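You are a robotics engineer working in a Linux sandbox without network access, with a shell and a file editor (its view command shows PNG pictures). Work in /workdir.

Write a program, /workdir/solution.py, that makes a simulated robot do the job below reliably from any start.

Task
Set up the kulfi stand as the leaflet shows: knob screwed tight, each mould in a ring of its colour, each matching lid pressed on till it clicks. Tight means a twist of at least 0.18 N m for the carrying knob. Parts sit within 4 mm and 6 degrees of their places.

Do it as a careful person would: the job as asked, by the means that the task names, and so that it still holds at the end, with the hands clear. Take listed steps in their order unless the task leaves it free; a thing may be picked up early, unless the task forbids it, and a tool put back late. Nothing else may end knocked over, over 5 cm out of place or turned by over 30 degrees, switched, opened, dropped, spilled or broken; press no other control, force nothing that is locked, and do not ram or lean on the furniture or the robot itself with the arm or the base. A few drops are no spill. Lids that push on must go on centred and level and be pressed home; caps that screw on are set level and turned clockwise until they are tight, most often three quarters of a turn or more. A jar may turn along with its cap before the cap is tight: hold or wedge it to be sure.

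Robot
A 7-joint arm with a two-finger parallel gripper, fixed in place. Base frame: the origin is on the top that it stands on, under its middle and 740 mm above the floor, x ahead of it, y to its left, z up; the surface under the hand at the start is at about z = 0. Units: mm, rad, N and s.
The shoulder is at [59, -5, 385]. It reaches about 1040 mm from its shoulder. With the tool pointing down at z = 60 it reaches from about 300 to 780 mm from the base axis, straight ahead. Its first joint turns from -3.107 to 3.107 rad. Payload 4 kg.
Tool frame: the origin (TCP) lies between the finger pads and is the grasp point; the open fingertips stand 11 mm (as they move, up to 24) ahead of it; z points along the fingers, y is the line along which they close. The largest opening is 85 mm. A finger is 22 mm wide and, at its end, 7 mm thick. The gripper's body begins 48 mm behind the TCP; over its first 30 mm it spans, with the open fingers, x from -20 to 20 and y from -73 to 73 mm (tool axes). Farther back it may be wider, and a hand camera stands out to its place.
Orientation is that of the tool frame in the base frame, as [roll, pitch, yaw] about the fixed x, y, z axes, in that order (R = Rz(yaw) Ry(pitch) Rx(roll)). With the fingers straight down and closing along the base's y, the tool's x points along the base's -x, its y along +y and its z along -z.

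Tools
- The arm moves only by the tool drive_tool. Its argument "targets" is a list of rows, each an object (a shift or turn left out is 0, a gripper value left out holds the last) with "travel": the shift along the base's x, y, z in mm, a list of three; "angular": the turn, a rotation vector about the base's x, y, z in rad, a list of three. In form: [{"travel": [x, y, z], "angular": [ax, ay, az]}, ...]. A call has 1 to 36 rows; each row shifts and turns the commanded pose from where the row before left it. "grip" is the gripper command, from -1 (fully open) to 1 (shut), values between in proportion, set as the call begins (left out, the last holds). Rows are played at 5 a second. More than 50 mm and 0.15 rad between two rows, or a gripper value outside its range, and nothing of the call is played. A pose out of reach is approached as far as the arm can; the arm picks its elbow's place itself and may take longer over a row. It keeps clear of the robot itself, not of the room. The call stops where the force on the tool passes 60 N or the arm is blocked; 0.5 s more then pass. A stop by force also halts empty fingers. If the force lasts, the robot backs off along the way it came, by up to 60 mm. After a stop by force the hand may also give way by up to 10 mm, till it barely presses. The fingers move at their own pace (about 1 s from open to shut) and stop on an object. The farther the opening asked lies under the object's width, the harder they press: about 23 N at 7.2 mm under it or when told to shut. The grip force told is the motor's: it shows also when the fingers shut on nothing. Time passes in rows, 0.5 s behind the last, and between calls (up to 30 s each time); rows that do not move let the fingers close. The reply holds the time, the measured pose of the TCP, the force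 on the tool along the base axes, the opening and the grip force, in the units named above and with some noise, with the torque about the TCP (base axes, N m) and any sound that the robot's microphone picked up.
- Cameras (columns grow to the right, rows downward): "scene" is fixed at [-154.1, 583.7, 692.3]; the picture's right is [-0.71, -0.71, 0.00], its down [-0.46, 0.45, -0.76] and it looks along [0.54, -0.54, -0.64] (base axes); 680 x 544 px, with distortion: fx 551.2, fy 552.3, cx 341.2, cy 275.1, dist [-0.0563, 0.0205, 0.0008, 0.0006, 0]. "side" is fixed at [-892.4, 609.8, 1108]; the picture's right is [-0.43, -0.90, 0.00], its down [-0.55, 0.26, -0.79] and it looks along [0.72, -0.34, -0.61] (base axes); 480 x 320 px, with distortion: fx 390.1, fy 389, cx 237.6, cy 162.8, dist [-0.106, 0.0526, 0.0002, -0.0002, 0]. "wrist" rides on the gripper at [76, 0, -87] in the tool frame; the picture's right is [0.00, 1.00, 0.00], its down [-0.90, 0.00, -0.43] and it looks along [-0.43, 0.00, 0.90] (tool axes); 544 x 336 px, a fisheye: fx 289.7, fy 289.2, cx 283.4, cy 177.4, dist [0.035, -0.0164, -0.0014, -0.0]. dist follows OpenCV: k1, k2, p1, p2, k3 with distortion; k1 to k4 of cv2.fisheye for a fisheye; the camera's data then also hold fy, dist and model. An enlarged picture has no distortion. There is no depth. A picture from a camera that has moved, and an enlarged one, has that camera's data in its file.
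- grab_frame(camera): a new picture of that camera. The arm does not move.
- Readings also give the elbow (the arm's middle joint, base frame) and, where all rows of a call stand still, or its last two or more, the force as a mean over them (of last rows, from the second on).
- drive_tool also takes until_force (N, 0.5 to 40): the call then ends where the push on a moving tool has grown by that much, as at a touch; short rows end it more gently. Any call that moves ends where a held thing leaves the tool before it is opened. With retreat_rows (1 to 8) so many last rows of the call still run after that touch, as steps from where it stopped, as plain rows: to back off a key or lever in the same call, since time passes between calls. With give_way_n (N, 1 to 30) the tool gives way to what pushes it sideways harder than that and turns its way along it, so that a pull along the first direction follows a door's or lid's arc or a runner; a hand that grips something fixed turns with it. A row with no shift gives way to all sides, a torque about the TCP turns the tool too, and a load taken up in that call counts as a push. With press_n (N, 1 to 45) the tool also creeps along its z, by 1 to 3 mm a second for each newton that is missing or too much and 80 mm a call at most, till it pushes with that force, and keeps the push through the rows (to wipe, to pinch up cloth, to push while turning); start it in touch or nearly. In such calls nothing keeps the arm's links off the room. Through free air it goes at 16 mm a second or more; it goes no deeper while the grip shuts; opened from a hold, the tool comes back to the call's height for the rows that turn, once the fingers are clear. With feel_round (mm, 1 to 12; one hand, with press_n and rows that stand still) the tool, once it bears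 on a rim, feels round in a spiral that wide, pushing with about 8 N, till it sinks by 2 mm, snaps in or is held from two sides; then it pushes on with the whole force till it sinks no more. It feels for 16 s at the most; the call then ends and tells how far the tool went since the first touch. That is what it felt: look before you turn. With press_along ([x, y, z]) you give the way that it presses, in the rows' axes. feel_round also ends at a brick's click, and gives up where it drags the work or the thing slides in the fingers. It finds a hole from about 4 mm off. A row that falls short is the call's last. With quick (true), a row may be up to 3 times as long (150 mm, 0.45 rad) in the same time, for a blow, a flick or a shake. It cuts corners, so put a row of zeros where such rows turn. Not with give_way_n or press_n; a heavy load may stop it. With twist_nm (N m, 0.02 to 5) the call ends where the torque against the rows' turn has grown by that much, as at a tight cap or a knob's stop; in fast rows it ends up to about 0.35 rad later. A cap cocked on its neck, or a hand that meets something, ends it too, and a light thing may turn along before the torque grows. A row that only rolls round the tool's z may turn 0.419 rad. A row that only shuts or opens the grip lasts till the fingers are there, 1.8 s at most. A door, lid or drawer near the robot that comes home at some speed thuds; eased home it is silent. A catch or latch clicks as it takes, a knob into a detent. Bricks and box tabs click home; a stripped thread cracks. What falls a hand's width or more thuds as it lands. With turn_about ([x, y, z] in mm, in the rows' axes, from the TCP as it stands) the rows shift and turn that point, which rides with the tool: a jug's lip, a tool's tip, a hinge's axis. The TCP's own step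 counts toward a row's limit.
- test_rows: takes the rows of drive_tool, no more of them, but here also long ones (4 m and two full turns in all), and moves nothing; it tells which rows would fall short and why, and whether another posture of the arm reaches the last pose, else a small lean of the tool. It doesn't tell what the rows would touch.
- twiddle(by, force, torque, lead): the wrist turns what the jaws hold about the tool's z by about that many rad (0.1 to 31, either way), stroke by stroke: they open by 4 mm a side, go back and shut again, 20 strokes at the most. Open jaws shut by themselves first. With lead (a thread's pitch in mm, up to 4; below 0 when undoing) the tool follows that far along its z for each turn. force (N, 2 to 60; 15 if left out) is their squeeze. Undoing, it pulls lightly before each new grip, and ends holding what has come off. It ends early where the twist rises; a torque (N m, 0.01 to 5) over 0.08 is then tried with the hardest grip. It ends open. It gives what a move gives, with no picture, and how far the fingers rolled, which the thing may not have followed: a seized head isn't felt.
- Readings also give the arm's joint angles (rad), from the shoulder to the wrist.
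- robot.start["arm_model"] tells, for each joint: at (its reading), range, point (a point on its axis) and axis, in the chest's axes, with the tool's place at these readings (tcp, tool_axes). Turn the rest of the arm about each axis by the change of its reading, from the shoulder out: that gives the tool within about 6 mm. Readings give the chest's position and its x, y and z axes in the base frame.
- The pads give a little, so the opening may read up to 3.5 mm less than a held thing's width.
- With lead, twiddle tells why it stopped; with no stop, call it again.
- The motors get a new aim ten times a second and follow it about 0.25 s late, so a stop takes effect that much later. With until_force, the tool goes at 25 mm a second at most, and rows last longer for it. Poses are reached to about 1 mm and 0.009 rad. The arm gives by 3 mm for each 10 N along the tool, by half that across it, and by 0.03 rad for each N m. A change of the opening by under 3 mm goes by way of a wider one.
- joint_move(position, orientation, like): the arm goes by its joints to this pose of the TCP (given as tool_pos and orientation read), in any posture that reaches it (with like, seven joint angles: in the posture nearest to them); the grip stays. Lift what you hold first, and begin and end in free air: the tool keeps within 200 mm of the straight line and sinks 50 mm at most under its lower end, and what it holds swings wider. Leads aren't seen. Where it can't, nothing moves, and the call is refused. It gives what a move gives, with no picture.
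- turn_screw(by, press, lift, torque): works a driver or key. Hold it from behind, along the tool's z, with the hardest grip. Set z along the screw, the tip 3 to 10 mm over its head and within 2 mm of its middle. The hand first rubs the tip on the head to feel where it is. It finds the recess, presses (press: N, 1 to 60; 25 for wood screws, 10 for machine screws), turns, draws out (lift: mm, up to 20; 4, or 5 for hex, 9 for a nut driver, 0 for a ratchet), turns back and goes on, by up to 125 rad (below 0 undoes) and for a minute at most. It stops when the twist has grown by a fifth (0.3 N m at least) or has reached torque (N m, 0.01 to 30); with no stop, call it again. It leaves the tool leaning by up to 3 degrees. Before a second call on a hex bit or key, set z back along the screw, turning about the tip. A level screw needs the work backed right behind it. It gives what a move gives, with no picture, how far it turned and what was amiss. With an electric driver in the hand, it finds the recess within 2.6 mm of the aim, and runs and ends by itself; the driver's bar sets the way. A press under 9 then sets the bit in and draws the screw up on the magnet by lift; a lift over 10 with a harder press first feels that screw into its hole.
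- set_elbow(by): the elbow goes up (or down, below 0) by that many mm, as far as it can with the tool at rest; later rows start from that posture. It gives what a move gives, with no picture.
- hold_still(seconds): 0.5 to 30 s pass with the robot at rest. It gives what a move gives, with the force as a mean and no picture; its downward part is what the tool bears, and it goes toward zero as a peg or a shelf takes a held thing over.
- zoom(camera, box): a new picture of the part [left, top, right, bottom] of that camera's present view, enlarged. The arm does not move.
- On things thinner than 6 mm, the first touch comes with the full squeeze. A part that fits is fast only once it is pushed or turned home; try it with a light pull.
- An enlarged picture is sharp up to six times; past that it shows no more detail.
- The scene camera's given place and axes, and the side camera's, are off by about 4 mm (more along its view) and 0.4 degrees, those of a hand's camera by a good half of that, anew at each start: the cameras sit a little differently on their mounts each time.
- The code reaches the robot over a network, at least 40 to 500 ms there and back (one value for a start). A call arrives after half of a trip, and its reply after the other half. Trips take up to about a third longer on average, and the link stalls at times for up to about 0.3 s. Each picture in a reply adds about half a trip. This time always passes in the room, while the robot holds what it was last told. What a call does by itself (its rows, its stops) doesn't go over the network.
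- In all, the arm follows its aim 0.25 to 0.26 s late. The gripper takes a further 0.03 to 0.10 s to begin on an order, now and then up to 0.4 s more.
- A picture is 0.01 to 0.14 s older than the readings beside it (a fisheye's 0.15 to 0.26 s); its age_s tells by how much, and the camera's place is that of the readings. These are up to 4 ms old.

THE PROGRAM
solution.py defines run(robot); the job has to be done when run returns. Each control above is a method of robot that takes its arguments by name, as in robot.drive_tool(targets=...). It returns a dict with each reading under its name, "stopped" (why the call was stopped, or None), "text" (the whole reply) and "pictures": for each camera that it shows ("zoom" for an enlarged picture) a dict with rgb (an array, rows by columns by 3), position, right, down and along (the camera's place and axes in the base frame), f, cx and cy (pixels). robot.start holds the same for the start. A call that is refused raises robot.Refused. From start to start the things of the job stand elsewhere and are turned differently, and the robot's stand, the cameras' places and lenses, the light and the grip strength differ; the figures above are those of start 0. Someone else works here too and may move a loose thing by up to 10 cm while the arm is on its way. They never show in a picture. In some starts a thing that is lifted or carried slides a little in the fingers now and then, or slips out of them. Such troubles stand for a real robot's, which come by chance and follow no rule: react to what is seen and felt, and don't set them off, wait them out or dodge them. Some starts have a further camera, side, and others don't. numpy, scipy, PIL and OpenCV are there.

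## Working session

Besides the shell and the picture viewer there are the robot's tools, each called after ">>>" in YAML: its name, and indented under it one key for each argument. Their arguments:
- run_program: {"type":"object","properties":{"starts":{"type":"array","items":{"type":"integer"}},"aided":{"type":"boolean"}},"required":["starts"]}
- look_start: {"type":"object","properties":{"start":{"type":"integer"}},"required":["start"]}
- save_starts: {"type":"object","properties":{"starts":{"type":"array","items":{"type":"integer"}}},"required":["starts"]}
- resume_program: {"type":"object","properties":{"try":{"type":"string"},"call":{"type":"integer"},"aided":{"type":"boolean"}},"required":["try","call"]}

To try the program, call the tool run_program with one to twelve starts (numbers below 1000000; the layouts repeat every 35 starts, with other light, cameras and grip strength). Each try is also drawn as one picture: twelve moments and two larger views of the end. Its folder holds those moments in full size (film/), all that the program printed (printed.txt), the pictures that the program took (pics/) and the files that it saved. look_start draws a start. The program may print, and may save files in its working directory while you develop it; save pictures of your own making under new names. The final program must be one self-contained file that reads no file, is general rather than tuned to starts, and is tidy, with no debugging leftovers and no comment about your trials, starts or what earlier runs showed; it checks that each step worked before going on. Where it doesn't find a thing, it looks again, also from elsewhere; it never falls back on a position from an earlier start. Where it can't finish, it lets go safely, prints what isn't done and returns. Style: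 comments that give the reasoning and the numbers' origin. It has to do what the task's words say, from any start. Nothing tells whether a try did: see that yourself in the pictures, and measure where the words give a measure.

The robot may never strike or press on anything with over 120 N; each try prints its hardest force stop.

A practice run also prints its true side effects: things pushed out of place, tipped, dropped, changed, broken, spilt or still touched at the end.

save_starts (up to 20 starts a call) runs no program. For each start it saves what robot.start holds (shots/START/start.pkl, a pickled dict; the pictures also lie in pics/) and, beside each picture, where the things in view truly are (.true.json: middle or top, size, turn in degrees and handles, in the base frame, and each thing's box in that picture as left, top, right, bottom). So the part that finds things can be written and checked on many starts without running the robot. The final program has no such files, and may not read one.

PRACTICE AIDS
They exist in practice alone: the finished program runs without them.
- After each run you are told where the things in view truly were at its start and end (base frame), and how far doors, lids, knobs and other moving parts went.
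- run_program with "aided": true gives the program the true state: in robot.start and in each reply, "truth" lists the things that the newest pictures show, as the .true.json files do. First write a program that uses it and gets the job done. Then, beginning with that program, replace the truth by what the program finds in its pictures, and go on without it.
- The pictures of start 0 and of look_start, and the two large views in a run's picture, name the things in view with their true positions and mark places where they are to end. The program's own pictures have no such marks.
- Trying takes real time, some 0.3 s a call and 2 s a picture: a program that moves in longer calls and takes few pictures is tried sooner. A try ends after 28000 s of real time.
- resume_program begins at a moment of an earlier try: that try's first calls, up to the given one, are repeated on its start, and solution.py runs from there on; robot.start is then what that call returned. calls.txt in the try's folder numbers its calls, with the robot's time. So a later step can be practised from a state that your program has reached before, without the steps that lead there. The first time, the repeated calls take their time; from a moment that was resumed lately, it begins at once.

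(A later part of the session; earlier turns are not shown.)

```bash
cd /workdir && sed -n 400,830p src/p60_job.py
```

```text
            bench.failed.append(pose)    # until it has worked
            self.travel(raised(pose, max(HOVER - pose[2], 55)))
            before = part.at
            if part.standing and not self.notice(part):
                self.lose(part)
                raise Trouble(f"the {part} is not where it was")
            pose[:3] += part.at - before
            if norm(part.at - before) < 10 and bench.best(pose[None], arm.asked, 0, part)[0] > -np.inf:
                break
            bench.failed.pop()
        else:
            raise Trouble(f"the {part} does not stay put")
        if not part.standing:
            self.lose(part)    # should the grip fail, it may have rolled
        above = raised(pose, max(2 * part.middle[2] - part.lowest + 8 + fingertip(arm.asked) - pose[2], 15))
        arm.follow([above], until_force=6)
        arm.settle(above, within=1.2)
        if arm.shift(pose[:3] - arm.tcp, until_force=6):
            raise Trouble(f"the fingers touched something beside the {part}")
        self.shut_on(part, kind.width)
        (bench.loose if part.standing else self.lost).remove(part)
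        bench.failed.pop()
        self.tries = 0
        self.rise(arm.tcp[2] + max(100 * on_stand - part.lowest, 18))
        if robot_distance(np.r_[part.middle[:2], PLATE[0][2]]) < kind.radius + 10:
            arm.follow([bench.way_out(arm.pose, hand_points(kind.width, self.held))])

    def pull_out(self, part):
        """Takes a fallen part that is hemmed in by whatever of it is free, only to set it down in the open."""
        arm, bench = self.arm, self.bench
        merit, pose, width = best_of((*bench.best(poses, width + 8, arm.pose[3], back=25), width)
                                     for width, poses in pinches(part))
        log('pull out', part, part.middle, part.axes[2], 'merit %.1f' % merit, pose, width)  # dev
        if merit == -np.inf:
            return self.nudge(part)
        bench.failed.append(pose)
        arm.grip(width + 8)
        self.travel(backed(pose, 25))
        arm.settle(backed(pose, 25), within=1)
        self.lose(part)
        self.inspections = max(self.inspections, 1)    # it may have upset a mould
        arm.shift(pose[:3] - arm.tcp, until_force=6)
        self.shut_on(part, width)
        self.lost.remove(part)
        self.tries = TRIES
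        # Lifted straight up out of a ring, a leaning part would take the stand along.
        if abs(part.axes[2, 2]) > 0.5:
            arm.shift(part.axes[2] / part.axes[2, 2] * max(RACK.seat + 12 - part.lowest, 5), until_force=10)
        self.check_hold()
        self.rise(arm.tcp[2] + max(100 - self.load()[0].lowest, 18))

    def nudge(self, part):
        """Pushes a part that there is no room to grip into the open; then it has to be found again."""
        arm, poses = self.arm, self.bench.push(part, self.arm.pose[3])
        log('nudge', part, part.middle, poses)  # dev
        try:
            if not poses:
                raise Trouble(f"there is no room to grip the {part}")
            self.bench.failed.append(poses[0])
            arm.grip(0)
            self.travel(raised(poses[0], 40))
            arm.follow(poses, until_force=6)
        finally:
            self.lose(part)

    def shut_on(self, part, width):
        self.arm.grip(0)
        if abs(self.arm.state["opening"] + 1 - width) > 4:    # the pads give by up to 3.5 mm
            raise Trouble(f"the {part} is not between the fingers")
        self.held = in_hand(part, self.arm.tcp, self.arm.axes)

    def slipped(self):
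        return self.held and self.arm.state["opening"] < self.held.kind.width / 3

    def check_hold(self):
        if self.slipped():
            raise Trouble(f"the {self.held} slipped out of the fingers")

    def let_go(self, wider=None):
        (part,), self.held = self.load(), None
        self.arm.grip(part.kind.width + (wider or part.kind.release))
        return part

    def open_spots(self, radius):
        """Spots between the stand and where the parts were: the most open first, at a handy reach."""
        bench = self.bench
        spots = np.linspace(bench.stand.at, self.homes, 12)[3:].reshape(-1, 3)
        spots = np.concatenate([spots, (spots + np.roll(spots, 1, 0)) / 2])
        room = np.min([bench.room_distance(spots + 20 * UP) - 30, robot_distance(spots + 60 * UP) - 30,
                       *(t.distance(spots + 5 * UP) for t in bench.things())], 0) - radius
        comfort = np.minimum(room, 70) - 0.3 * np.maximum(np.abs(norm((spots - SHOULDER)[:, :2]) - 480) - 90, 0)
        order = np.argsort(0.03 * norm(spots - self.arm.tcp) - comfort)
        return spots[order[room[order] > 12][:40:4]]

    def set_down(self):
        """Sets the held part down on the table, to be gripped anew, as nearly upright as the hand can
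        turn it. Of the ways to do so it takes that with the best next grip."""
        arm, bench, held, kind = self.arm, self.bench, self.held, self.held.kind
        # A lid's middle is over its rim at a lean of 1.2 rad; let go well short of that, it falls upright.
        leans = {RACK: [0], LID: [0, 0.5, 0.8, 1, kind.lying, np.pi]}.get(kind, [0, kind.lying, np.pi])
        options = []
        # It is aimed a little high, in case the hand comes down on the table first.
        for lean, high in product(np.copysign(leans, upright_tilt(held.axes[2])), (6, 14, 24)):
            low = held.leaning(lean, 0, np.zeros(3))
            for spot in self.open_spots(max(kind.radius, kind.height * (lean != 0))):
                poses = placings(held, Thing(kind, raised(spot, low.at[2] - low.lowest + high)), lean=lean)
                for group in np.array_split(poses, 5 if lean else 1):
                    merit, pose = bench.best(group, kind.width + APPROACH, arm.pose[3])
                    if merit > -np.inf:
                        options.append((merit, pose, carried(held, raised(pose[:3], -high), tool_axes(pose))))
            if options:
                break
        else:
            raise Trouble(f"there is no room to set the {held} down")
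        options = sorted(options, key=lambda option: -option[0])[:14 if lean else 4]
        merit, pose, part = max(options, key=lambda option: option[0] + max(self.best_grip(option[2])[0], -199))
        log('set down', held, lean, high, part.at, merit, pose)  # dev
        bench.failed.append(pose)
        self.travel(raised(pose, 20))
        body_height = (arm.tcp + BODY @ arm.axes)[:, 2].min()
        arm.shift(-min(45, body_height - 3) * UP, until_force=3)
        self.check_hold()
        bench.failed.pop()
        self.lost.append(self.let_go(APPROACH))    # it may tip or roll
        self.regripped = True
        self.rise(HOVER + 20)

    # ---- putting in

    def sight(self):
        """Brings the held part over its place and measures both. Returns the pose that seats it, and the goal."""
        arm, bench, kind = self.arm, self.bench, self.held.kind
        for _ in range(4):
            merit, pose, goal = self.best_place(self.held, arm.pose[3])
            log('place', goal, goal and goal.at, 'merit %.1f' % merit, pose)  # dev
            if merit == -np.inf:
                return None, None
            bench.failed.append(pose)
            # Clear of the post and the moulds; a lid is held aside, over the knob, to show the rim.
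            over = 146 * UP - 25 * level(pose[3]) if kind is LID else 104 * UP
            self.travel(shifted(pose, over - kind.seat * UP))
            self.check_hold()
            view = self.picture(self.load() + bench.built)
            self.measure_held(view)
            share, built = self.fit_stand([view])
            log('   stand', built[0].at, '%.1f %.2f' % (np.degrees(built[0].turn), share), 'truth', truth(self, built[0]))  # dev
            if share < 0.45:
                self.locate_stand([self.picture()])
            else:
                bench.built = built
            for k, mould in enumerate(bench.built):
                if kind is LID and mould.kind is MOULD and norm((mould.at - goal.at)[:2]) < 10:
                    bench.built[k] = self.measure_fitted([view], mould, 0.1) or mould
            now = min(self.places(self.held), key=lambda place: norm(place.at - goal.at))
            poses = placings(self.held, now, [pose[3]])
            near = norm((poses[0] - pose) * [1, 1, 0, 50, 100, 0]) < 15
            if near and bench.best(poses, kind.width + SNUG, 0)[0] > -np.inf:
                return poses[0], now
            bench.failed.pop()
        raise Trouble("the stand does not stay put")

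    def insert(self, pose, kind):
        """Lowers the held part into its place by touch. Returns whether it clicked."""
        arm = self.arm
        above = raised(pose, kind.entry + 3 - kind.seat)
        arm.follow([raised(pose, arm.tcp[2] - pose[2]), above], until_force=6)
        arm.settle(above, self.held.at)
        arm.sounds = ""

        def proud():
            return arm.tcp[2] - pose[2]

        def lower():
            touch = arm.shift(-(proud() + 6) * UP, until_force=4)
            self.check_hold()
            return touch

        touched = lower()
        if kind is MOULD:
            # Slid along the seat's rim, its foot would stick; so it is lifted and tried a little aside.
            for aside in 2 * level(SIXTH * np.array([0, 3, 1, 4, 2, 5])):
                if proud() > HOME:
                    log('   peck at %.1f' % proud())  # dev
                    arm.shift(5 * UP)
                    arm.settle(shifted(pose, proud() * UP + aside), self.held.at, within=0.8)
                    touched = lower()
        elif proud() > 3 and "snap" not in arm.sounds:    # it bears on a rim
            log('   feel at %.1f' % proud())  # dev
            arm.drive(np.zeros((3, 6)), press_n=10, feel_round=4, press_along=[0, 0, -1])
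        if kind is LID and touched and proud() < 5 and "snap" not in arm.sounds:
            arm.shift(-8 * UP, until_force=15)    # at about 17 N it would slide in the fingers
        self.check_hold()
        log('   inserted %.1f' % (self.load()[0].at[2] - kind.seat), arm.sounds)  # dev
        clicked = kind is LID and "snap" in arm.sounds
        # Its height in the fingers is known to 3 mm; a knob that had missed its thread would stand 7 mm proud.
        if not clicked and not (touched and proud() < (HOME if kind is MOULD else 5)):
            self.inspections = max(self.inspections, kind is LID)    # it may have upset the mould
            raise Trouble(f"the {self.held} did not go home")
        return clicked

    def put_in(self):
        """Puts the held part on the stand. False if that cannot be done with this grip."""
        arm, bench, kind = self.arm, self.bench, self.held.kind
        pose, goal = self.sight()
        if goal is None:
            return False
        clicked = self.insert(pose, kind)
        bench.failed.pop()
        self.regripped = False
        if kind is KNOB:
            bench.built.append(goal)
            self.screw_down(free=4.5)
        else:
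            self.let_go()
            self.accept(goal, [], clicked)
        return True

    def look_at_stand(self):
        """A close picture of the stand from above, where the hand has just let go."""
        bench = self.bench
        self.rise(max(thing.at[2] + thing.kind.height for thing in bench.built[:1] + bench.built[-1:]) + 75)
        views = [self.picture(bench.built)]
        self.locate_stand(views)
        return views

    def accept(self, part, views, clicked):
        """Takes a part to be in its place, if the pictures agree; with none given, it takes one."""
        bench = self.bench
        bench.built.append(part)
        try:
            views = views or self.look_at_stand()
            found = self.measure_fitted(views, bench.built[-1], 2.5)
            log('   done', part, 'clicked', clicked, 'truth', truth(self, found or part, True))  # dev
            if not found and not clicked:
                raise Trouble(f"the {part} is not to be seen in its place")
            if part.kind is LID and not clicked:
                self.press(bench.built[-1])
        except Trouble:
            self.lose(bench.built[-1])
            raise

    def press(self, lid):
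        """Presses a lid that has not clicked with the shut fingers."""
        arm = self.arm
        arm.grip(0)
        merit, pose = self.bench.best(pokes(lid.world(UP * (LID.height + 12)), TILTS[:9]), 0, arm.pose[3])
        if merit == -np.inf:
            raise Trouble(f"there is no room to press the {lid}")
        self.travel(pose)
        arm.settle(pose, within=1)
        arm.sounds = ""
        arm.shift(-24 * UP, until_force=25)
        log('   pressed', arm.tcp[2] - pose[2] + 12, arm.sounds)  # dev
        if "snap" not in arm.sounds and abs(arm.tcp[2] - pose[2] + 12) > 1.5:
            raise Trouble(f"the {lid} does not click")
        self.rise(pose[2] + 50)

    def screw_down(self, free):
        """Turns the knob on its thread clockwise, stroke by stroke, until it is tight.
        After the turns that are sure to be `free` it goes slowly, so that the stop comes in time."""
        arm, bench, turned = self.arm, self.bench, 0.0
        knob = bench.built[-1]
        ahead = bearing(knob.at - SHOULDER)
        while not self.tight:
            if turned > 9 * 2 * np.pi:    # the thread takes about six turns
                self.lose(bench.built[-1])
                raise Trouble("the knob does not get tight")
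            if not self.held:
                pose = poses_at(grips(knob)[0, :3], ahead + 1.8)
                if norm(pose[:3] - arm.tcp) > 10:
                    arm.grip(KNOB.width + APPROACH)
                    self.travel(raised(pose, 50))
                    arm.follow([pose], until_force=6)
                else:
                    arm.follow([poses_at(pose[:3], arm.pose[3])])
                    arm.roll(pose[3] - arm.pose[3])
                    arm.raise_elbow()
                arm.settle(pose, within=1)
                self.shut_on(knob, KNOB.width)
            try:
                pace, start = 0.3 if turned < free * 2 * np.pi else 0.1, arm.pose
                rows = [[0, 0, -PITCH * pace / (2 * np.pi), 0, 0, -pace]] * min(int((start[3] - ahead + 1.8) / pace), 36)
                axis = self.load()[0].world(UP * KNOB.grip_z) - arm.tcp
                if rows and arm.drive(rows, twist_nm=0.12, turn_about=axis.tolist()):
                    self.check_hold()
                    self.tight = self.tighten()
                turned += max(start[3] - arm.pose[3], 0.5)
                log('   turned %.2f' % (turned / 2 / np.pi), truth(self, knob, True))  # dev
            finally:
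                part = self.let_go()
            knob = replace(knob, at=np.r_[part.world(UP * KNOB.grip_z)[:2], part.at[2]])
        bench.built[-1] = replace(bench.built[-1], at=raised(bench.stand.at, RACK.seat + RACK.height))

    def inspect_frame(self):
        """The rack has some degrees of play on the post until the knob is tight. The moulds' seats
        can glare from one side, so their turn against the rack is measured from three."""
        bench = self.bench
        views = self.look_at_stand()
        views += [self.picture(bench.built) for _ in self.go_round(bench.stand.at, 200)]
        self.locate_stand(views, lost=True)    # the twist on the knob may have turned it
        fits = [self.fit_stand(views, turns=[0], reaches=(1.5, 1, 0.7), play=play)
                for play in np.linspace(-0.05, 0.05, 6)]
        log('   play', *('%.1f %.1f %.3f |' % (np.degrees(b[0].turn), np.degrees(b[2].turn), s) for s, b in fits), truth(self, bench.stand, True), truth(self, bench.built[2], True))  # dev
        bench.built = best_of(fits)[1]
        if not self.measure_fitted(views, bench.built[-1], 2.5):
            self.tight = False
            raise Trouble("the knob does not sit on the rack")
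        self.ring_colours = ring_colours(views, bench.built[-2], bench.things(bench.built[-2]))

    def inspect_moulds(self):
        """One picture does not show whether a mould's foot is on its seat's rim; three do.
        Such a mould is to be put in anew."""
        bench = self.bench
        views = [self.picture(bench.built) for _ in self.go_round(bench.stand.at, 215)]
        self.locate_stand(views)
        self.inspections -= 1
        lids = [thing for thing in bench.built if thing.kind is LID]
        for mould in [t for t in bench.built if t.kind is MOULD and all(norm((t.at - lid.at)[:2]) > 20 for lid in lids)]:
            found = self.measure_fitted(views, mould, 2.5)
            if not found:
                self.lose(mould)
            elif found.at[2] > MOULD.seat + HOME or norm(found.axes[2, :2]) > 0.06:    # seated, it leans 0.03
                print(f"the {mould} stands askew; putting it in anew")
                bench.built.remove(mould)
                bench.loose.append(found)
        if MOULD not in self.to_do():
            self.inspections = 0

    def tighten(self):
        """Turns on in small steps until the wrist feels the torque asked for."""
        arm, felt = self.arm, []
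        for step in range(14):
            felt.append(arm.state["wrist_torque"][2])
            if step and min(felt[-2:]) > TIGHT:
                log('   tight', felt)  # dev
                return True
            # A light press helps the table to hold the loose stand.
            arm.drive([[0, 0, -0.4 * (arm.state["force"][2] < 5), 0, 0, -0.04]])
        log('   not tight', felt)  # dev
        return False

    # ---- the whole

    def recover(self):
        """After trouble: frees the hand, lifts it by touch and, if need be, finds the stand again."""
        arm = self.arm
        if not self.held and arm.asked == 0:
            arm.grip(arm.state["opening"] + 8)
        goal = arm.tcp[2] + np.clip(180 - arm.tcp[2], 1, 100)
        if arm.shift((goal - arm.tcp[2]) * UP, until_force=10):    # the end of a push also counts as a touch
            arm.shift((goal - arm.tcp[2]) * UP, until_force=10)
        if self.slipped():
            print(f"the {self.held} was dropped")
            self.lost += self.load()
            self.held = None
        self.unwind()
        if self.seen and self.stand_lost:
            self.locate_stand([self.picture() for _ in self.go_round(self.bench.stand.at, 230)])
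        self.upset = False

    def to_do(self):
        """The kinds of part not yet on the stand, one entry for each part, in the leaflet's order."""
        built = [thing.kind for thing in self.bench.built] if self.bench else []
        return [kind for kind in PARTS for _ in range(kind.count - built.count(kind))]

    def step(self):
        if self.upset:
            self.recover()
        elif not self.seen:
            self.survey()
        elif self.held:
            self.tries += 1
            if self.tries > TRIES or not self.put_in():
                self.tries = 0
                self.set_down()
        elif self.lost:
            self.search(self.lost[0])
        elif KNOB not in self.to_do() and not self.tight:
            self.screw_down(free=0)
        elif self.tight and not self.ring_colours:
            self.inspect_frame()
        elif self.to_do()[0] is LID and self.inspections:
            self.inspect_moulds()
        else:
            # A part that has fallen comes first, else the nearest that can be gripped well.
            parts = sorted((thing for thing in self.bench.loose if thing.kind is self.to_do()[0]),
                           key=lambda thing: (thing.standing, norm(thing.at - self.bench.stand.at)))
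            merits = {}
            for part in parts:
                merits[part] = self.best_grip(part)[0] + 200 * (not part.standing)
                if merits[part] > 8:
                    break
            self.pick(max(merits, key=merits.get))

    def leave(self):
        """Puts down what is still held and takes the hand away."""
        if self.held and not self.slipped():
            try:
                self.set_down()
            except Trouble:
                self.arm.shift(-self.arm.tcp[2] * UP, until_force=3)
                self.let_go()
        self.rise(280)


def run(robot):
    robot = Spy(robot)  # dev
    job = Job(robot)
    robot.job = job  # dev
    left, idle = len(job.to_do()), 0
    # Even a part that has to be searched out and turned over twice takes only a dozen steps.
    while job.to_do() and idle < 80:
        try:
            job.step()
        except (Trouble, robot.Refused) as trouble:
            print(f"{trouble}; looking again")
            log('TROUBLE', trouble)  # dev
            job.upset = True
        left, idle = min(left, len(job.to_do())), 0 if len(job.to_do()) < left else idle + 1
    try:
        job.leave()
    except (Trouble, robot.Refused) as trouble:
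        print(f"the hand could not be taken away: {trouble}")
    undone = [kind.name for kind in job.to_do()] + ["tightening the knob"] * (not job.tight)
    print("not done: " + ", ".join(undone) if undone else "the stand is set up")
```

```bash
cd /workdir && cat src/p40_find.py
```

```text
# ---------------------------------------------------------------- finding things

class Plan:
    """The pictures, thrown onto level planes over a rectangle of the table. What lies in a plane
    keeps its true shape there and falls on the same spot from every picture."""

    def __init__(self, views, low, high, step):
        self.views, self.low, self.step = views, np.array(low, float), step
        x, y = np.meshgrid(*(np.arange(a, b, step) for a, b in zip(low, high)))
        self.points = np.stack([x, y, 0 * x], -1)
        self.known_edges = {}

    def layers(self, z):
        """For each picture, its colours in the plane and how much they count."""
        points = raised(self.points, z)
        for view in self.views:
            pixels = view.project(points)
            seen = cv2.erode(view.sample(pixels, view.table), np.ones((3, 3), np.uint8))
            yield view.sample(pixels), seen * ((view.eye[2] - z) / norm(points - view.eye)) ** 3

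    def edges(self, z, faint=0.02):
        """Edge directions as complex numbers (doubled angle, length up to 1), and where they are known.
        A slope of 0.02 per mm is above the grain and below the weakest edge of a part."""
        total, weights = 0, 1e-3
        for image, weight in self.layers(z):
            dx, dy = (cv2.Sobel(image, -1, *order) / (8 * self.step) for order in ((1, 0), (0, 1)))
            total += weight * ((dx + 1j * dy) ** 2).sum(-1) / ((dx ** 2 + dy ** 2).sum(-1) + faint ** 2)
            weights += weight
        return total / weights, weights > 0.02

    def peaks(self, score, least, apart):
        size = int(2 * apart / self.step) + 1
        found = np.argwhere((score > least) & (score == cv2.dilate(score, np.ones((size, size), np.uint8))))
        return sorted(map(tuple, found), key=lambda cell: -score[cell])

    def correlate(self, image, points, weights=1.0):
        """For each cell, the weighted mean of the image at these offsets from it."""
        half = int(np.abs(points[:, :2]).max() / self.step) + 2
        kernel = np.zeros((2 * half + 1,) * 2)
        np.add.at(kernel, tuple((np.round(points[:, 1::-1] / self.step).astype(int) + half).T), weights)
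        return cv2.filter2D(image.astype(float), -1, kernel / len(points))

    def match(self, points, tangents):
        """For each cell, how well these level edges are matched when shifted there."""
        z = round(points[:, 2].mean())
        if z not in self.known_edges:
            self.known_edges[z] = self.edges(z)
        (edges, known), normals = self.known_edges[z], -np.exp(2j * bearing(tangents))
        return (sum(self.correlate(part(edges), points, part(normals)) for part in (np.real, np.imag))
                / np.maximum(self.correlate(known, points), 0.7))

    def candidates(self, kind, z=0):
        """Where the face of this kind is matched when it stands at height z, best first."""
        points, tangents = np.concatenate(kind.face).transpose(1, 0, 2)
        turns = [rot(turn * UP).T for turn in (np.arange(0, SIXTH, 0.08) if kind is RACK else [0])]
        scores = [self.match(raised(points @ axes, z), tangents @ axes) for axes in turns]
        score, best = np.max(scores, 0), np.argmax(scores, 0)
        return [(score[cell], Thing(kind, raised(self.points[cell], z), turns[best[cell]]))
                for cell in self.peaks(score, 0.25, min(kind.radius, 30))]

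    def stain(self, colour, heights):
        """For the planes at these heights, the share of the pictures with this colour there,
        less what is usual round about. One picture alone counts for half."""
        stains = []
        for view, (image, weight) in zip(self.views, self.layers(0)):
            wood = np.median(image[weight >= 0.2 * weight.max()], 0)
            stains.append((colour_name(*tone(view.image - wood)) == colour) * view.table.astype(np.float32))

        def layer(z):
            pixels = [view.project(raised(self.points, z)) for view in self.views]
            share = (sum(view.sample(p, stain) for view, p, stain in zip(self.views, pixels, stains))
                     / np.maximum(sum(view.sample(p, view.table) for view, p in zip(self.views, pixels)), 2))
            return share - 0.7 * cv2.GaussianBlur(share, (0, 0), 30 / self.step)
        return np.array([layer(z) for z in heights])

    def cells(self, points):
        return tuple(np.clip(np.round((points[..., k] - self.low[k]) / self.step).astype(int),
                             0, self.points.shape[1 - k] - 1) for k in (1, 0))

    def paper(self, z):
        """From 0 to 1: how much bluer than the wood and the walls. Unseen spots get 0.3."""
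        total, weights = 0.003, 0.01
        for image, weight in self.layers(z):
            blue = image[..., 2] - image[..., 0]
            if (weight > 0.05).any():
                total += weight * np.clip((blue - np.quantile(blue[weight > 0.05], 0.3)) / 0.3, 0, 1)
                weights += weight
        return total / weights


def tone(colours):
    """Brightness, red over green and blue over green, of colours as a View holds them."""
    red, green, blue = np.moveaxis(colours, -1, 0)
    return (red + green + blue) * 2 / 3, red - green, blue - green


def tint(views, thing, points, others):
    """The tone at these points of a thing, against the wood round it, which takes out the light
    and the camera's cast."""
    wood = thing.at * [1, 1, 0] + np.concatenate([circle(0, thing.kind.radius + d)[:, 0] for d in (20, 35)])
    found = []
    for view in views:
        own, round_it = view.sees(points, others), view.sees(wood, [thing, *others])
        if own.mean() > 0.3 and round_it.sum() > 10:
            found.append(np.median(view.sample(view.project(points[own])), 0)
                         - np.median(view.sample(view.project(wood[round_it])), 0))
    return tone(np.median(found, 0) if found else np.zeros(3))


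def colour_name(bright, red, blue):
    """By the hue. Against wood, pink lies at about 40 degrees, yellow at -80, green at -140, and
    black and white, which are only less brown, at 120."""
    hue = np.degrees(np.arctan2(blue, red))
    grey = (80 < hue) & (hue < 165)
    return np.select([np.hypot(red, blue) < np.where(grey, 0.08, 0.2), grey & (bright < -0.25), grey,
                      np.abs(hue - 45) <= 35, np.abs(hue + 78) <= 32, np.abs(hue) > 110],
                     ["", "black", "white", *COLOURS], "")


def recognise(views, thing, others):
    """Fits the thing to the nearest pictures. Returns it, and how well its edges and colour bear it out."""
    kind, top = thing.kind, thing.world(thing.kind.face[0][:, 0])
    views = sorted((view for view in views if view.sees(top, others).mean() > 0.5),
                   key=lambda view: norm(view.eye - thing.at))[:6 if kind is LID else 3]    # a lid may glare
    thing, share = fit_standing(views[:3], thing, (4, 2.5, 1.5, 1.2), others)
    if share < 0.3:
        return thing, 0
    if kind is RACK:
        right = set(colour_name(*ring_tints(views, thing, others).T)) >= set(COLOURS)
    else:
        # The top's colour is read inside its rim; there a mould is dark, and a lid is not.
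        patch = circle(kind.height, 10 if kind is SPACER else 0.55 * kind.radius)[:, 0]
        bright, *hue = tint(views, thing, thing.world(patch), others)
        thing.colour = str(colour_name(bright, *hue))
        right = thing.colour in kind.colours and (kind is not MOULD or bright < -0.4)
        log('     recognise', thing, thing.at, '%.2f' % share, np.r_[bright, hue], len(views))  # dev
    return thing, right * share * len(views)


def ring_tints(views, rack, others):
    return np.array([tint(views, rack, rack.world(circle(6, 22, middle)[:, 0]), others) for middle in RINGS])


def ring_colours(views, rack, others):
    """Opposite rings are alike. Of the three pairs, pink has the most red and blue, green the least red."""
    _, red, blue = ring_tints(views, rack, others).reshape(2, 3, 3).mean(0).T
    pink, green = np.argmax(red + blue), np.argmin(red)
    if pink == green or np.ptp(red) < 0.2:
        raise Trouble("the rings' colours are not to be made out")
    return ["pink" if k % 3 == pink else "green" if k % 3 == green else "yellow" for k in range(6)]


def find_parts(plan, kinds, present):
    """The parts that stand upright in a plan, apart from the things `present`, each with how sure it is."""
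    candidates = [(score + (kind is RACK), thing) for kind in kinds for score, thing in plan.candidates(kind)[:30]]
    found = {}
    for score, thing in sorted(candidates, key=lambda candidate: -candidate[0]):
        others, room = [*present, *found], 0.6 * min(thing.kind.radius, 25)
        if score > 0.42 and all(other.distance(thing.at + 4 * UP) > room for other in others):
            thing, support = recognise(plan.views, thing, others)
            if support:
                found[thing] = support
    return found


def lies(part, directions=12):
    """The ways in which a part can rest where it is: upright, on its side and, unless both ends
    are alike, on its head. The rack is too wide to turn over."""
    ways = [(part.kind.lying, 2 * np.pi * k / directions) for k in range(directions)]
    ways = [(0, 0), *ways] + [(np.pi, 0)] * (part.kind is not SPACER)
    ways = [part] if part.kind is RACK else [part.leaning(lean, toward, part.middle) for lean, toward in ways]
    return [way.moved((part.lowest - way.lowest) * UP) for way in ways]


def can_lie(thing, others):
    """Whether it rests on the table or over the stand (the first of the others), in reach, and
    inside nothing that it does not fit on."""
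    middle = thing.middle
    core = np.linspace(thing.corners(), middle, 4)[1:]    # without its edge, which may dip into a mould
    over_stand = norm((middle - others[0].at)[:2]) < 110

    def fits_on(other):
        return (over_stand and thing.axes[2, 2] > 0.97 and norm((middle - other.at)[:2]) < 6
                and (other.kind is MOULD if thing.kind is LID else thing.kind is not MOULD))

    return (-4 < thing.lowest < (135 if over_stand else 8)
            and all(other.kind is RACK or other.distance(core).min() > -3 or fits_on(other) for other in others)
            and 170 < norm((middle - SHOULDER)[:2]) < 1000 and abs(bearing(middle - SHOULDER)) < 2.1)


def best_guess(views, guesses, others):
    """Fits each guess. The best has the most edge points found, beyond the 0.4 that any guess gets.
    Returns it and the share found."""
    def ranked(things, reaches):
        fits = [fit_free(views, thing, reaches, others) for thing in things]
        return sorted(((thing, share) for thing, share in fits if can_lie(thing, others)), key=lambda fitted: -worth(*fitted))

    def worth(thing, share):
        return (share - 0.4) * sum(view.sees(thing.world(thing.edges(view.eye)[0]), [thing, *others]).sum()
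                                   for view in views)

    # Coarse steps reach far but mix up edges that lie close together, so every guess is also tried
    # with fine ones alone, and so is the best spot in the end.
    fits = ranked(guesses + [thing for thing, _ in ranked(guesses, (9, 5, 3))[:5]], (3, 1.5, 1))
    if not fits:
        return None, 0
    best = fits[0][0]
    fits = ranked([best, best.moved(0, np.pi * best.axes[0], best.middle), *lies(best)], (2, 1.5, 1)) or fits
    log('     guesses', *('%s %s %.2f %d |' % (t.middle.round(), t.axes[2].round(1), s, worth(t, s)) for t, s in fits[:4]))  # dev
    return fits[0]


def find_strayed(plan, part, others):
    """Guesses, best first, at a part that may rest on the table, or lie anyhow on the stand.
    Its outline as seen from above and its colour are tried in a stack of planes."""
    kind = part.kind
    if kind is RACK:
        guesses = [guess for z in (0, 7, RACK.seat, 65, RACK.entry) for guess in plan.candidates(kind, z)[:8]]
        return [guess for _, guess in sorted(guesses, key=lambda guess: -guess[0])]
    for view, other in product(plan.views, others):
        if other.colour == part.colour:
            view.blank(other.corners())
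    heights = np.arange(1, 150, 6)
    edges, stain = np.array([plan.edges(z)[0] for z in heights], np.complex64), plan.stain(part.colour, heights)
    body = np.concatenate([circle(z, 0.7 * np.interp(z, *np.transpose(kind.outline)))[k::6, 0]
                           for k, z in enumerate(np.linspace(2, kind.height - 2, 6))])

    def cells(points):
        return np.round(points / [plan.step, plan.step, 6]).astype(int) @ [1, stain.shape[2], stain[0].size]

    def best_spots(way, middles):
        """The best of these places for its middle, one for each 40 mm square."""
        points, tangents = way.edges(1e4 * UP)
        points, tangents = way.world(points), tangents @ way.axes
        keep = np.flatnonzero(~way.hides(points, 1e4 * UP) & (np.abs(tangents[:, 2]) < 0.6))[::2]
        middle = cells(middles - raised(plan.points[0, 0], heights[0]))[:, None]
        outline = edges.take(middle + cells(points[keep] - way.middle), mode="clip") @ -np.exp(-2j * bearing(tangents[keep]))
        score = outline.real / len(keep) + stain.take(middle + cells(way.world(body) - way.middle), mode="clip").mean(1)
        order = np.argsort(-score)
        order = order[np.unique(middles[order, :2] // 40 @ [1, 999], return_index=True)[1]]
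        # Outline and colour each give up to 1; a part in plain sight has over 1.2.
        return [(score[k], way.moved(middles[k] - way.middle)) for k in order if score[k] > 0.7]

    # Only the places with most of its colour round them are tried.
    blurred = np.array([cv2.GaussianBlur(layer, (0, 0), 8 / plan.step) for layer in stain])
    guesses = []
    for way in lies(Thing(kind, np.zeros(3), colour=part.colour), 24):
        layer = blurred[int(way.middle[2] / 6)]
        guesses += best_spots(way, raised(plan.points[layer >= np.quantile(layer, 0.9)], way.middle[2]))
    near = norm(plan.points - others[0].at) < 105
    if near.any():
        middles = (plan.points[near] + heights[2:-3, None, None] * UP).reshape(-1, 3)
        middles = middles[np.argsort(-blurred[2:-3, near].ravel())[:30000]]
        middles = middles[np.min([other.distance(middles) for other in others if other.kind is not RACK], 0) > 0]
        for k, upward in enumerate(np.linspace(1, -1, 200)):    # the golden angle spreads the axes evenly
            guesses += best_spots(part.leaning(np.arccos(upward), 2.4 * k, np.zeros(3)), middles)
    guesses = list(islice((guess for guess in sorted(guesses, key=lambda guess: -guess[0]) if can_lie(guess[1], others)), 400))
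    log('     stained', *('%s %.2f |' % (g.middle.round(), s) for k, (s, g) in enumerate(guesses) if all(norm((g.middle - h.middle)[:2]) > 20 for _, h in guesses[:k])))  # dev
    find_strayed.scores = [s for s, g in guesses]  # dev
    return [guess for _, guess in guesses]


class Leaflet(Thing):
    """An A3 card that leans back by 30 degrees on two struts, over a flat base.
    Its x points back from the middle of the card's foot."""
    HALF, FOOT, HEIGHT, LEAN, BASE = 210, 5.5, 265, np.tan(np.radians(30)), 195
    CARD = np.array([(0, -HALF, FOOT), (0, HALF, FOOT), (150, HALF, HEIGHT), (150, -HALF, HEIGHT)])
    KIND = Kind("leaflet", 1, ((0, 0), (1, 0)), [line(a, b) for a, b in zip(CARD, np.roll(CARD, 1, 0))], [], 0)

    def corners(self):
        return self.world(np.concatenate([self.CARD, self.CARD[:2] + [self.BASE, 0, 0]]))

    def distance(self, points):
        back, across, z = np.moveaxis(self.own(points), -1, 0)
        front = ((z - self.FOOT) * self.LEAN - back) / np.hypot(1, self.LEAN)
        hollow = np.min([-front - 14, z - self.FOOT, np.abs(across) - 150], 0)    # behind it, outside the struts
        return np.max([front, back - self.BASE, np.abs(across) - self.HALF, z - self.HEIGHT, hollow], 0)

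    def print_seen(self, views):
        """How much detail on its face is alike from different sides, as only a flat print's is."""
        across, z = np.meshgrid(np.arange(-200, 200, 5), np.arange(10, 150, 5))
        details = []
        for view in views:
            pixels = view.project(self.world(np.stack([z * self.LEAN, across, z], -1)))
            sharp, blurred = (cv2.GaussianBlur(view.sample(pixels), (0, 0), sigma) for sigma in (1.5, 4))
            details.append((sharp - blurred) * cv2.erode(view.sample(pixels, view.table), np.ones((9, 9)))[..., None])
        return np.mean(np.sum(details, 0) ** 2 - np.sum(np.square(details), 0))


def find_leaflet(plan):
    """Every spot on the border of a papery patch is tried as the middle of its foot. The table's
    own edge can look like that too, so the print decides between the best spots."""
    heights = (0, 60, 120, 180)
    paper = [plan.paper(z) for z in heights]
    slope = np.stack(np.gradient(cv2.GaussianBlur(paper[0], (0, 0), 10 / plan.step))[::-1], -1)
    border = norm(slope) / plan.step > 0.008
    feet = plan.points[border]
    backs = bearing(slope[border])[:, None, None] + np.radians(np.arange(-9, 9.1, 1.5))[:, None]
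    inner, ends = np.linspace(-1, 1, 9) * (Leaflet.HALF - 8), np.array([-1, 1]) * (Leaflet.HALF + 8)

    def mean(layer, across, back):
        points = feet[:, None, None] + level(backs + np.pi / 2) * across[:, None] + level(backs) * back
        return layer[plan.cells(points)].mean(-1)

    score = mean(paper[0], inner, 5) - mean(paper[0], inner, -7)
    for z, layer in zip(heights, paper):
        score += (mean(layer, inner, z * Leaflet.LEAN + 5) - mean(layer, ends, z * Leaflet.LEAN + 5)) / 2
    found = []
    for _ in range(5):
        best = np.unravel_index(score.argmax(), score.shape)
        leaflet = Leaflet(Leaflet.KIND, feet[best[0]], rot(backs[best][0] * UP).T)
        found.append(fit_standing(plan.views, leaflet, (12, 6, 4))[0])
        log('   leaflet?', leaflet.at, '%.1f %.2f ->' % (np.degrees(leaflet.turn), score[best]), found[-1].at, '%.1f print %.4f' % (np.degrees(found[-1].turn), found[-1].print_seen(plan.views)))  # dev
        score[norm(feet - leaflet.at) < 120] = 0
    leaflet = max(found, key=lambda leaflet: leaflet.print_seen(plan.views))

    def attempt(start):
        def build(v):
            return [leaflet.moved(start + [v[0], v[1], 0], v[2] * UP)]
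        values, share = fit(plan.views, build, [8, 8, 0.03, *MOUNT_ERROR], (6, 4, 2.5), remount=True)
        return share, build(values)[0]

    # The frames of its print run close to its edges, so the last fit starts from several spots.
    return best_of(map(attempt, [0 * UP, *(7 * level(SIXTH * np.arange(6)))]))[1]


def find_walls(plan, leaflet, things):
    """Walls have the table's colour, but a dark band shows where they meet it. They run about
    square to the leaflet, beyond it and all the things. Returns rows of (normal, distance, height)."""
    total, weights, disc = 0, 1e-3, np.ones((int(40 / plan.step) | 1,) * 2, np.uint8)
    wooden = cv2.dilate(plan.paper(0), disc) < 0.5
    for image, weight in plan.layers(0):
        weight = weight * cv2.erode((weight > 0).astype(np.uint8), disc) * wooden
        # The band is a fifth darker than what is beside it; the grain is much fainter.
        total += weight * np.clip(cv2.morphologyEx(image.mean(-1), cv2.MORPH_BLACKHAT, disc) / 0.08, 0, 1)
        weights += weight
    points, dark = plan.points[weights > 0.02], (total / weights)[weights > 0.02]
    inside = np.array([*leaflet.corners(), *(thing.at for thing in things)])
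    sizes = np.array([0] * 6 + [thing.kind.radius for thing in things])

    def band(angle):
        """For the darkest line with this normal: how dark it is and how far, and how far the things reach."""
        normal, along = level(angle), level(angle + np.pi / 2)
        beside = np.abs(points @ along - inside.mean(0) @ along) < 550
        bins = np.maximum(points[beside] @ normal / plan.step, 0).astype(int)
        share = np.bincount(bins, dark[beside], 999) / (np.bincount(bins, None, 999) + 60 / plan.step)
        extent = (inside @ normal + sizes).max()
        share[:int(max(extent - 5, 400) / plan.step)] = 0    # the robot itself needs 400
        # By touch, a wall is 11 mm beyond where its band begins.
        return share.max(), np.argmax(share > 0.75 * share.max()) * plan.step + 11, extent

    sides = leaflet.turn + np.pi / 2 * np.arange(-1, 2)
    askew = max(np.radians(np.arange(-12, 12.1, 0.5)), key=lambda a: sum(band(side + a)[0] ** 4 for side in sides))
    walls = []
    for side in sides:
        normal, (darkness, far, extent) = level(side + askew), band(side + askew)
        if darkness > 0.35:
            walls.append((normal, far, np.inf))
        elif side == leaflet.turn:    # the leaflet hides most of a wall right behind it
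            walls.append((normal, extent + 10, np.inf))
        # Where the table goes on, other people's things are on it: a fence keeps the hand above them.
        walls.append((normal, extent + 90, Leaflet.HEIGHT + 15))
    return walls
```

```bash
cd /workdir && cat src/p50_bench.py; cat tmp/d4.py
```

```text
# ---------------------------------------------------------------- the bench, and ways through it

# The hand behind its fingers, in the tool frame, as measured in the scene camera's pictures:
# palm, body and wrist, the plug at the back, the camera, and the housing above the camera.
BODY = np.concatenate([block((-20, 20), (-38, 38), (-85, -48)),
                       *(circle(z, 40 if z > -200 else 48)[::6, 0] for z in range(-85, -341, -30)),
                       block((-56, -35), (-18, 18), (-115, -75)), block((62, 99), (-18, 18), (-114, -77)),
                       block((35, 79), (-46, 46), (-170, -120))])
COMPASS = level(np.radians(np.arange(0, 360, 15)))
HEADINGS = np.radians(np.arange(-150, 151, 7.5))    # tried from the bearing of the arm
TILTS = sorted(0.12 * np.arange(-6, 10), key=abs)    # beyond these, camera or plug meet the table
BANKS = (0, -0.3, 0.3, -0.45, 0.45)


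def hand_points(opening, held=None, slide=0):
    """Points on the surface of the hand and of what it holds, in the tool frame; of that,
    also where it would be if it slid out by so much."""
    corners = finger(opening)
    loops = np.concatenate([corners, (corners + np.roll(corners, 1, 1)) / 2], 1)
    points = np.linspace(loops[:-1], loops[1:], 3, endpoint=False).reshape(-1, 3)
    load = [held.world(held.edges(CAMERA)[0][::3]) + [0, 0, z] for z in {0, slide}] if held else []
    return np.concatenate([points, points * [1, -1, 1], BODY, *load])


def in_hand(thing, tcp, axes):
    """A thing in the frame of the tool that shuts on it, which squares and centres it between the fingers."""
    thing = replace(thing, at=(thing.at - tcp) @ axes.T, axes=thing.axes @ axes.T)
    gripped = thing.world(UP * thing.kind.grip_z)
    return thing.moved(-gripped * [0, 1, 0], np.cross(thing.axes[2], thing.axes[2] * [1, 0, 1]), gripped)


def upright_tilt(axis):
    """The hand's tilt at which a thing with this axis, in the tool frame, is upright."""
    return np.arctan2(axis[..., 0], -axis[..., 2])


def slant_cost(tilt, bank):
    """A strong slant may flip the wrist over, and lets a part swing in the fingers."""
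    return 10 * abs(tilt) + 25 * tilt ** 2 + 30 * abs(bank)


def grips(thing, tilt=0.0, bank=0.0):
    """Poses that hold a thing with this tilt and close square to its axis. If it leans, the hand
    leans the same way, so that less tilt is needed to bring it upright."""
    kind, ahead = thing.kind, bearing(thing.at - SHOULDER)
    along = wrap(bearing(thing.axes[2]) - ahead + np.array([0, np.pi]))
    poses = poses_at(thing.at, ahead + np.r_[HEADINGS, along], tilt)
    axis = tool_axes(poses) @ thing.axes[2]
    square, needed = np.abs(axis[:, 1]) < 0.1, np.abs(upright_tilt(axis))
    poses = poses[square & (needed < needed[square].min() + 0.3)]
    poses[:, 5] = bank
    tip = thing.world(UP * kind.grip_z) + kind.depth * tool_axes(poses)[:, 2]
    # The fingertips' lower corners stay 2.5 mm over the table, or over the rack's spokes.
    corner = 11 * abs(np.sin(tilt)) + (kind.width / 2 + 16) * abs(np.sin(bank))
    tip[:, 2] = np.maximum(tip[:, 2], (thing.at[2] + 9 if kind is RACK else 2.5) + corner)
    poses[:, :3] = tip - fingertip(kind.width) * tool_axes(poses)[:, 2]
    return poses


def pinches(thing):
    """For heights all along a thing: its width there, and poses that close across it from any side."""
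    axis, ahead = thing.axes[2], bearing(thing.at - SHOULDER)
    across = level(bearing(axis) + np.pi / 2)
    lines = COMPASS @ [across, np.cross(axis, across), axis]
    lines = lines[np.abs(lines[:, 2]) < 0.65, None]
    headings = ahead + wrap(bearing(lines) + np.pi / 2 - ahead)
    for z in np.linspace(thing.kind.height - 5, 5, thing.kind.height // 12):
        width = 2 * np.interp(z, *np.transpose(thing.kind.outline))
        poses = poses_at(thing.world(z * UP), headings, TILTS, -np.arcsin(lines[..., 2]))
        yield width, backed(poses.reshape(-1, 6), fingertip(width) - 6)    # the tips reach 6 mm past the axis


def placings(held, goal, headings=None, lean=0):
    """Poses that bring the held thing to the goal's place, upright or else leaning toward the hand's
    camera; the rack fits at every sixth of a turn."""
    tilt, ahead = upright_tilt(held.axes[2]) - lean, bearing(goal.at - SHOULDER)
    headings = ahead + HEADINGS if headings is None else np.array(headings)
    if held.kind is RACK:
        turned = bearing(held.axes[0] @ tool_axes(poses_at(goal.at, 0, tilt)))
        headings = np.unique((headings + wrap(goal.turn - turned - headings, SIXTH)).round(5))
    poses = poses_at(goal.at, headings, tilt)
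    poses[:, :3] -= held.at @ tool_axes(poses)
    return poses


def pokes(point, tilts):
    """Poses that put the lowest edge of the shut fingertips at a point."""
    poses = poses_at(point, bearing(point - SHOULDER) + HEADINGS[::2, None], tilts).reshape(-1, 6)
    x, _, z = tool_axes(poses).transpose(1, 0, 2)
    poses[:, :3] += 11 * np.sign(poses[:, 4:5]) * x - fingertip(0) * z
    return poses


def carried(held, tcp, axes):
    """A held thing in the base frame."""
    return replace(held, at=tcp + held.at @ axes, axes=held.axes @ axes)


class Bench:
    """What is known of the table: the room, the stand with the parts fitted to it, the loose parts."""

    def __init__(self, leaflet, stand):
        self.leaflet, self.walls = leaflet, []
        self.built, self.loose = [stand], []
        self.failed = []    # poses from which a step went wrong
        self.random = np.random.default_rng(0)

    @property
    def stand(self):
        return self.built[0]

    def things(self, without=None):
        return [thing for thing in self.built + self.loose if thing is not without]

    def room_distance(self, points):
        """From the leaflet and the walls, less the 5 mm by which their places may be off."""
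        walls = (np.maximum(far - points @ normal, points[..., 2] - top) for normal, far, top in self.walls)
        return np.min([self.leaflet.distance(points), *walls], 0) - 5

    def clearance(self, poses, points, without=None):
        """For each pose, the least gap round these tool points and the forearm."""
        world = poses[:, None, :3] + points @ tool_axes(poses)
        gaps = np.minimum(self.room_distance(world), robot_distance(world) - 5)
        gaps = np.minimum(gaps, np.where(world[..., 2] < 1.5, 0, np.inf))
        for thing in self.things(without):
            near = (np.abs(world - thing.middle) < max(thing.kind.radius, thing.kind.height / 2) + 30).all(-1)
            gaps[near] = np.minimum(gaps[near], thing.distance(world[near]))
        forearm = np.linspace(*posture(poses)[:2], 6, axis=1)
        return np.minimum(gaps.min(1), self.room_distance(forearm).min(1) - 50)

    def best(self, poses, opening, heading, without=None, back=0):
        """The best of these poses to come down to, the last `back` mm along the tool, with its merit (-inf if
        none will do): room round the hand counts most, then room in the joints, then little slant and turning."""
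        slack = np.minimum(posture(poses)[2], posture(raised(poses, 100))[2])
        poses, slack = poses[slack > 0], slack[slack > 0]
        if not len(poses):
            return -np.inf, None
        way = [backed(poses, far) for far in {0, back / 2, back}] + [raised(backed(poses, back), z) for z in (25, 60, 100)]
        gap = np.min([self.clearance(step, hand_points(opening), without) for step in way], 0)
        merit = np.where(gap > 1, 8 * np.log(np.clip(gap, 1, 16)), -np.inf) + 15 * np.minimum(slack, 0.35) \
            - slant_cost(poses[:, 4], poses[:, 5]) - 0.7 * np.abs(poses[:, 3] - heading)
        for pose in self.failed:
            merit -= 12 * np.exp(-norm((poses - pose) / [60, 60, 60, 0.5, 0.2, 0.2]) ** 2)
        return merit.max(), poses[merit.argmax()]

    def is_clear(self, path, points, tight, room):
        """Whether the legs are in reach and keep this much room; near the two ends, `tight` will do."""
        poses = np.concatenate([np.linspace(a, b, int(norm((b - a) * SWEEP) / 18) + 2)
                                for a, b in zip(path, path[1:])])
        slack = posture(poses)[2]
        if slack.min() < min(0, slack[0] - 0.02):
            return False
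        aside = norm(np.delete((poses[:, None] - poses[[0, -1]]) * SWEEP, 2, -1))
        return (self.clearance(poses, points) >= np.minimum((tight + aside / 6).min(1), room)).all()

    def route(self, start, goal, opening, held):
        """The shortest clear way: straight, or up, across and down, perhaps round by a point drawn at random."""
        paths = [[start, goal]]
        for k in range(600):
            height = max(start[2], goal[2]) + min(k // 6 * 12, self.random.uniform(0, 220))
            shares = self.random.uniform(0, 1, 2) if k % 2 else (1, 1)    # far out, an end cannot rise much
            ends = [raised(pose, share * (height - pose[2])) for pose, share in zip((start, goal), shares)]
            via = ends[0] + (ends[1] - ends[0]) * np.repeat(self.random.uniform([0.2, 0], [0.8, 1]), 3)
            via[:2] += self.random.normal(0, 80, 2)
            paths.append([start, ends[0], *([via] if k % 3 else []), ends[1], goal])
        paths.sort(key=lambda path: norm(np.diff(path, axis=0) * [1, 1, 1, 200, 200, 200]).sum() + 30 * len(path))
        # Rows cut their corners by some mm, and a part can slide by as much as the pads overlap it.
        for room, slide in ((14, 15), (5, 0)):
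            points = hand_points(opening, held, slide)
            over = np.array([self.clearance(raised(np.array([start, goal]), z), points) for z in range(0, 121, 8)])
            tight = np.maximum(over.min(0) - 1.5, np.minimum(over[0] - 1.5, 1))    # never tighter than at the ends
            for path in paths:
                if self.is_clear(path, points, tight, room):
                    return [pose for before, pose in zip(path, path[1:]) if norm(pose - before) > 1e-6]
        raise Trouble("there is no clear way")

    def way_out(self, start, points):
        """From under the robot's base plate: a short level step after which there is room to rise."""
        def room(aside):
            poses = np.r_[np.linspace(start, aside, 7)[1:], np.linspace(aside, raised(aside, 100), 11)]
            return min(self.clearance(poses, points).min(), 10) - norm(aside - start) / 50
        return max((shifted(start, far * way) for far in range(20, 181, 20) for way in COMPASS), key=room)

    def push(self, part, heading):
        """The two poses between which the shut fingertips push a part 45 mm to where it has most room."""
        body, options = part.world(part.edges(1e4 * UP)[0]), [(-np.inf, None)]
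        for way in COMPASS:
            swept = body + np.linspace(0, 45, 6)[:, None, None] * way
            room = np.min([self.room_distance(swept), robot_distance(swept),
                           *(thing.distance(swept) for thing in self.things(part))], (0, 2))
            # They come down behind it and meet it after about 10 mm; they stay low, so as not to tip it.
            behind = part.middle - np.arange(120)[:, None] * way
            tip = behind[np.argmax(part.distance(behind) > 19)]
            tip[2] = part.lowest + min(0.6 * (part.middle[2] - part.lowest), 9)
            poses = pokes(tip, (0, -0.5, 0.5))
            free = [self.clearance(shifted(poses, far * way), hand_points(0), part) > 1 for far in (18, 36, 55)]
            merit, pose = self.best(poses[np.all(free, 0) & (posture(shifted(poses, 55 * way))[2] > 0)], 0, heading)
            if pose is not None and room.min() > min(room[0], 4) - 3:
                options.append((merit + min(room[-1], 30), [pose, shifted(pose, 55 * way)]))
        return best_of(options)[1]
from c3 import *
from b2 import dumps
d='038_start53'; C=calls(d); M=mount_of(d); V=[vat(C,n,M) for n in (457,459,461)]
part,spot,others,places=[a for _,c,a in dumps(d) if c<457][-1]
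for ax in (1,-1):
  for reaches in ((9,5,3),(3,1.5,1),(2,1.5,1)):
    for dx in (0,3):
      g=part.leaning(0 if ax>0 else np.pi,0,np.array([244.+dx,25-dx/2,6.5])); f,s=fit_free(V,g,reaches,others); print(ax,reaches,dx,f.middle,f.axes[2],'%.2f'%s,can_lie(f,others),'%.1f'%f.lowest)
```

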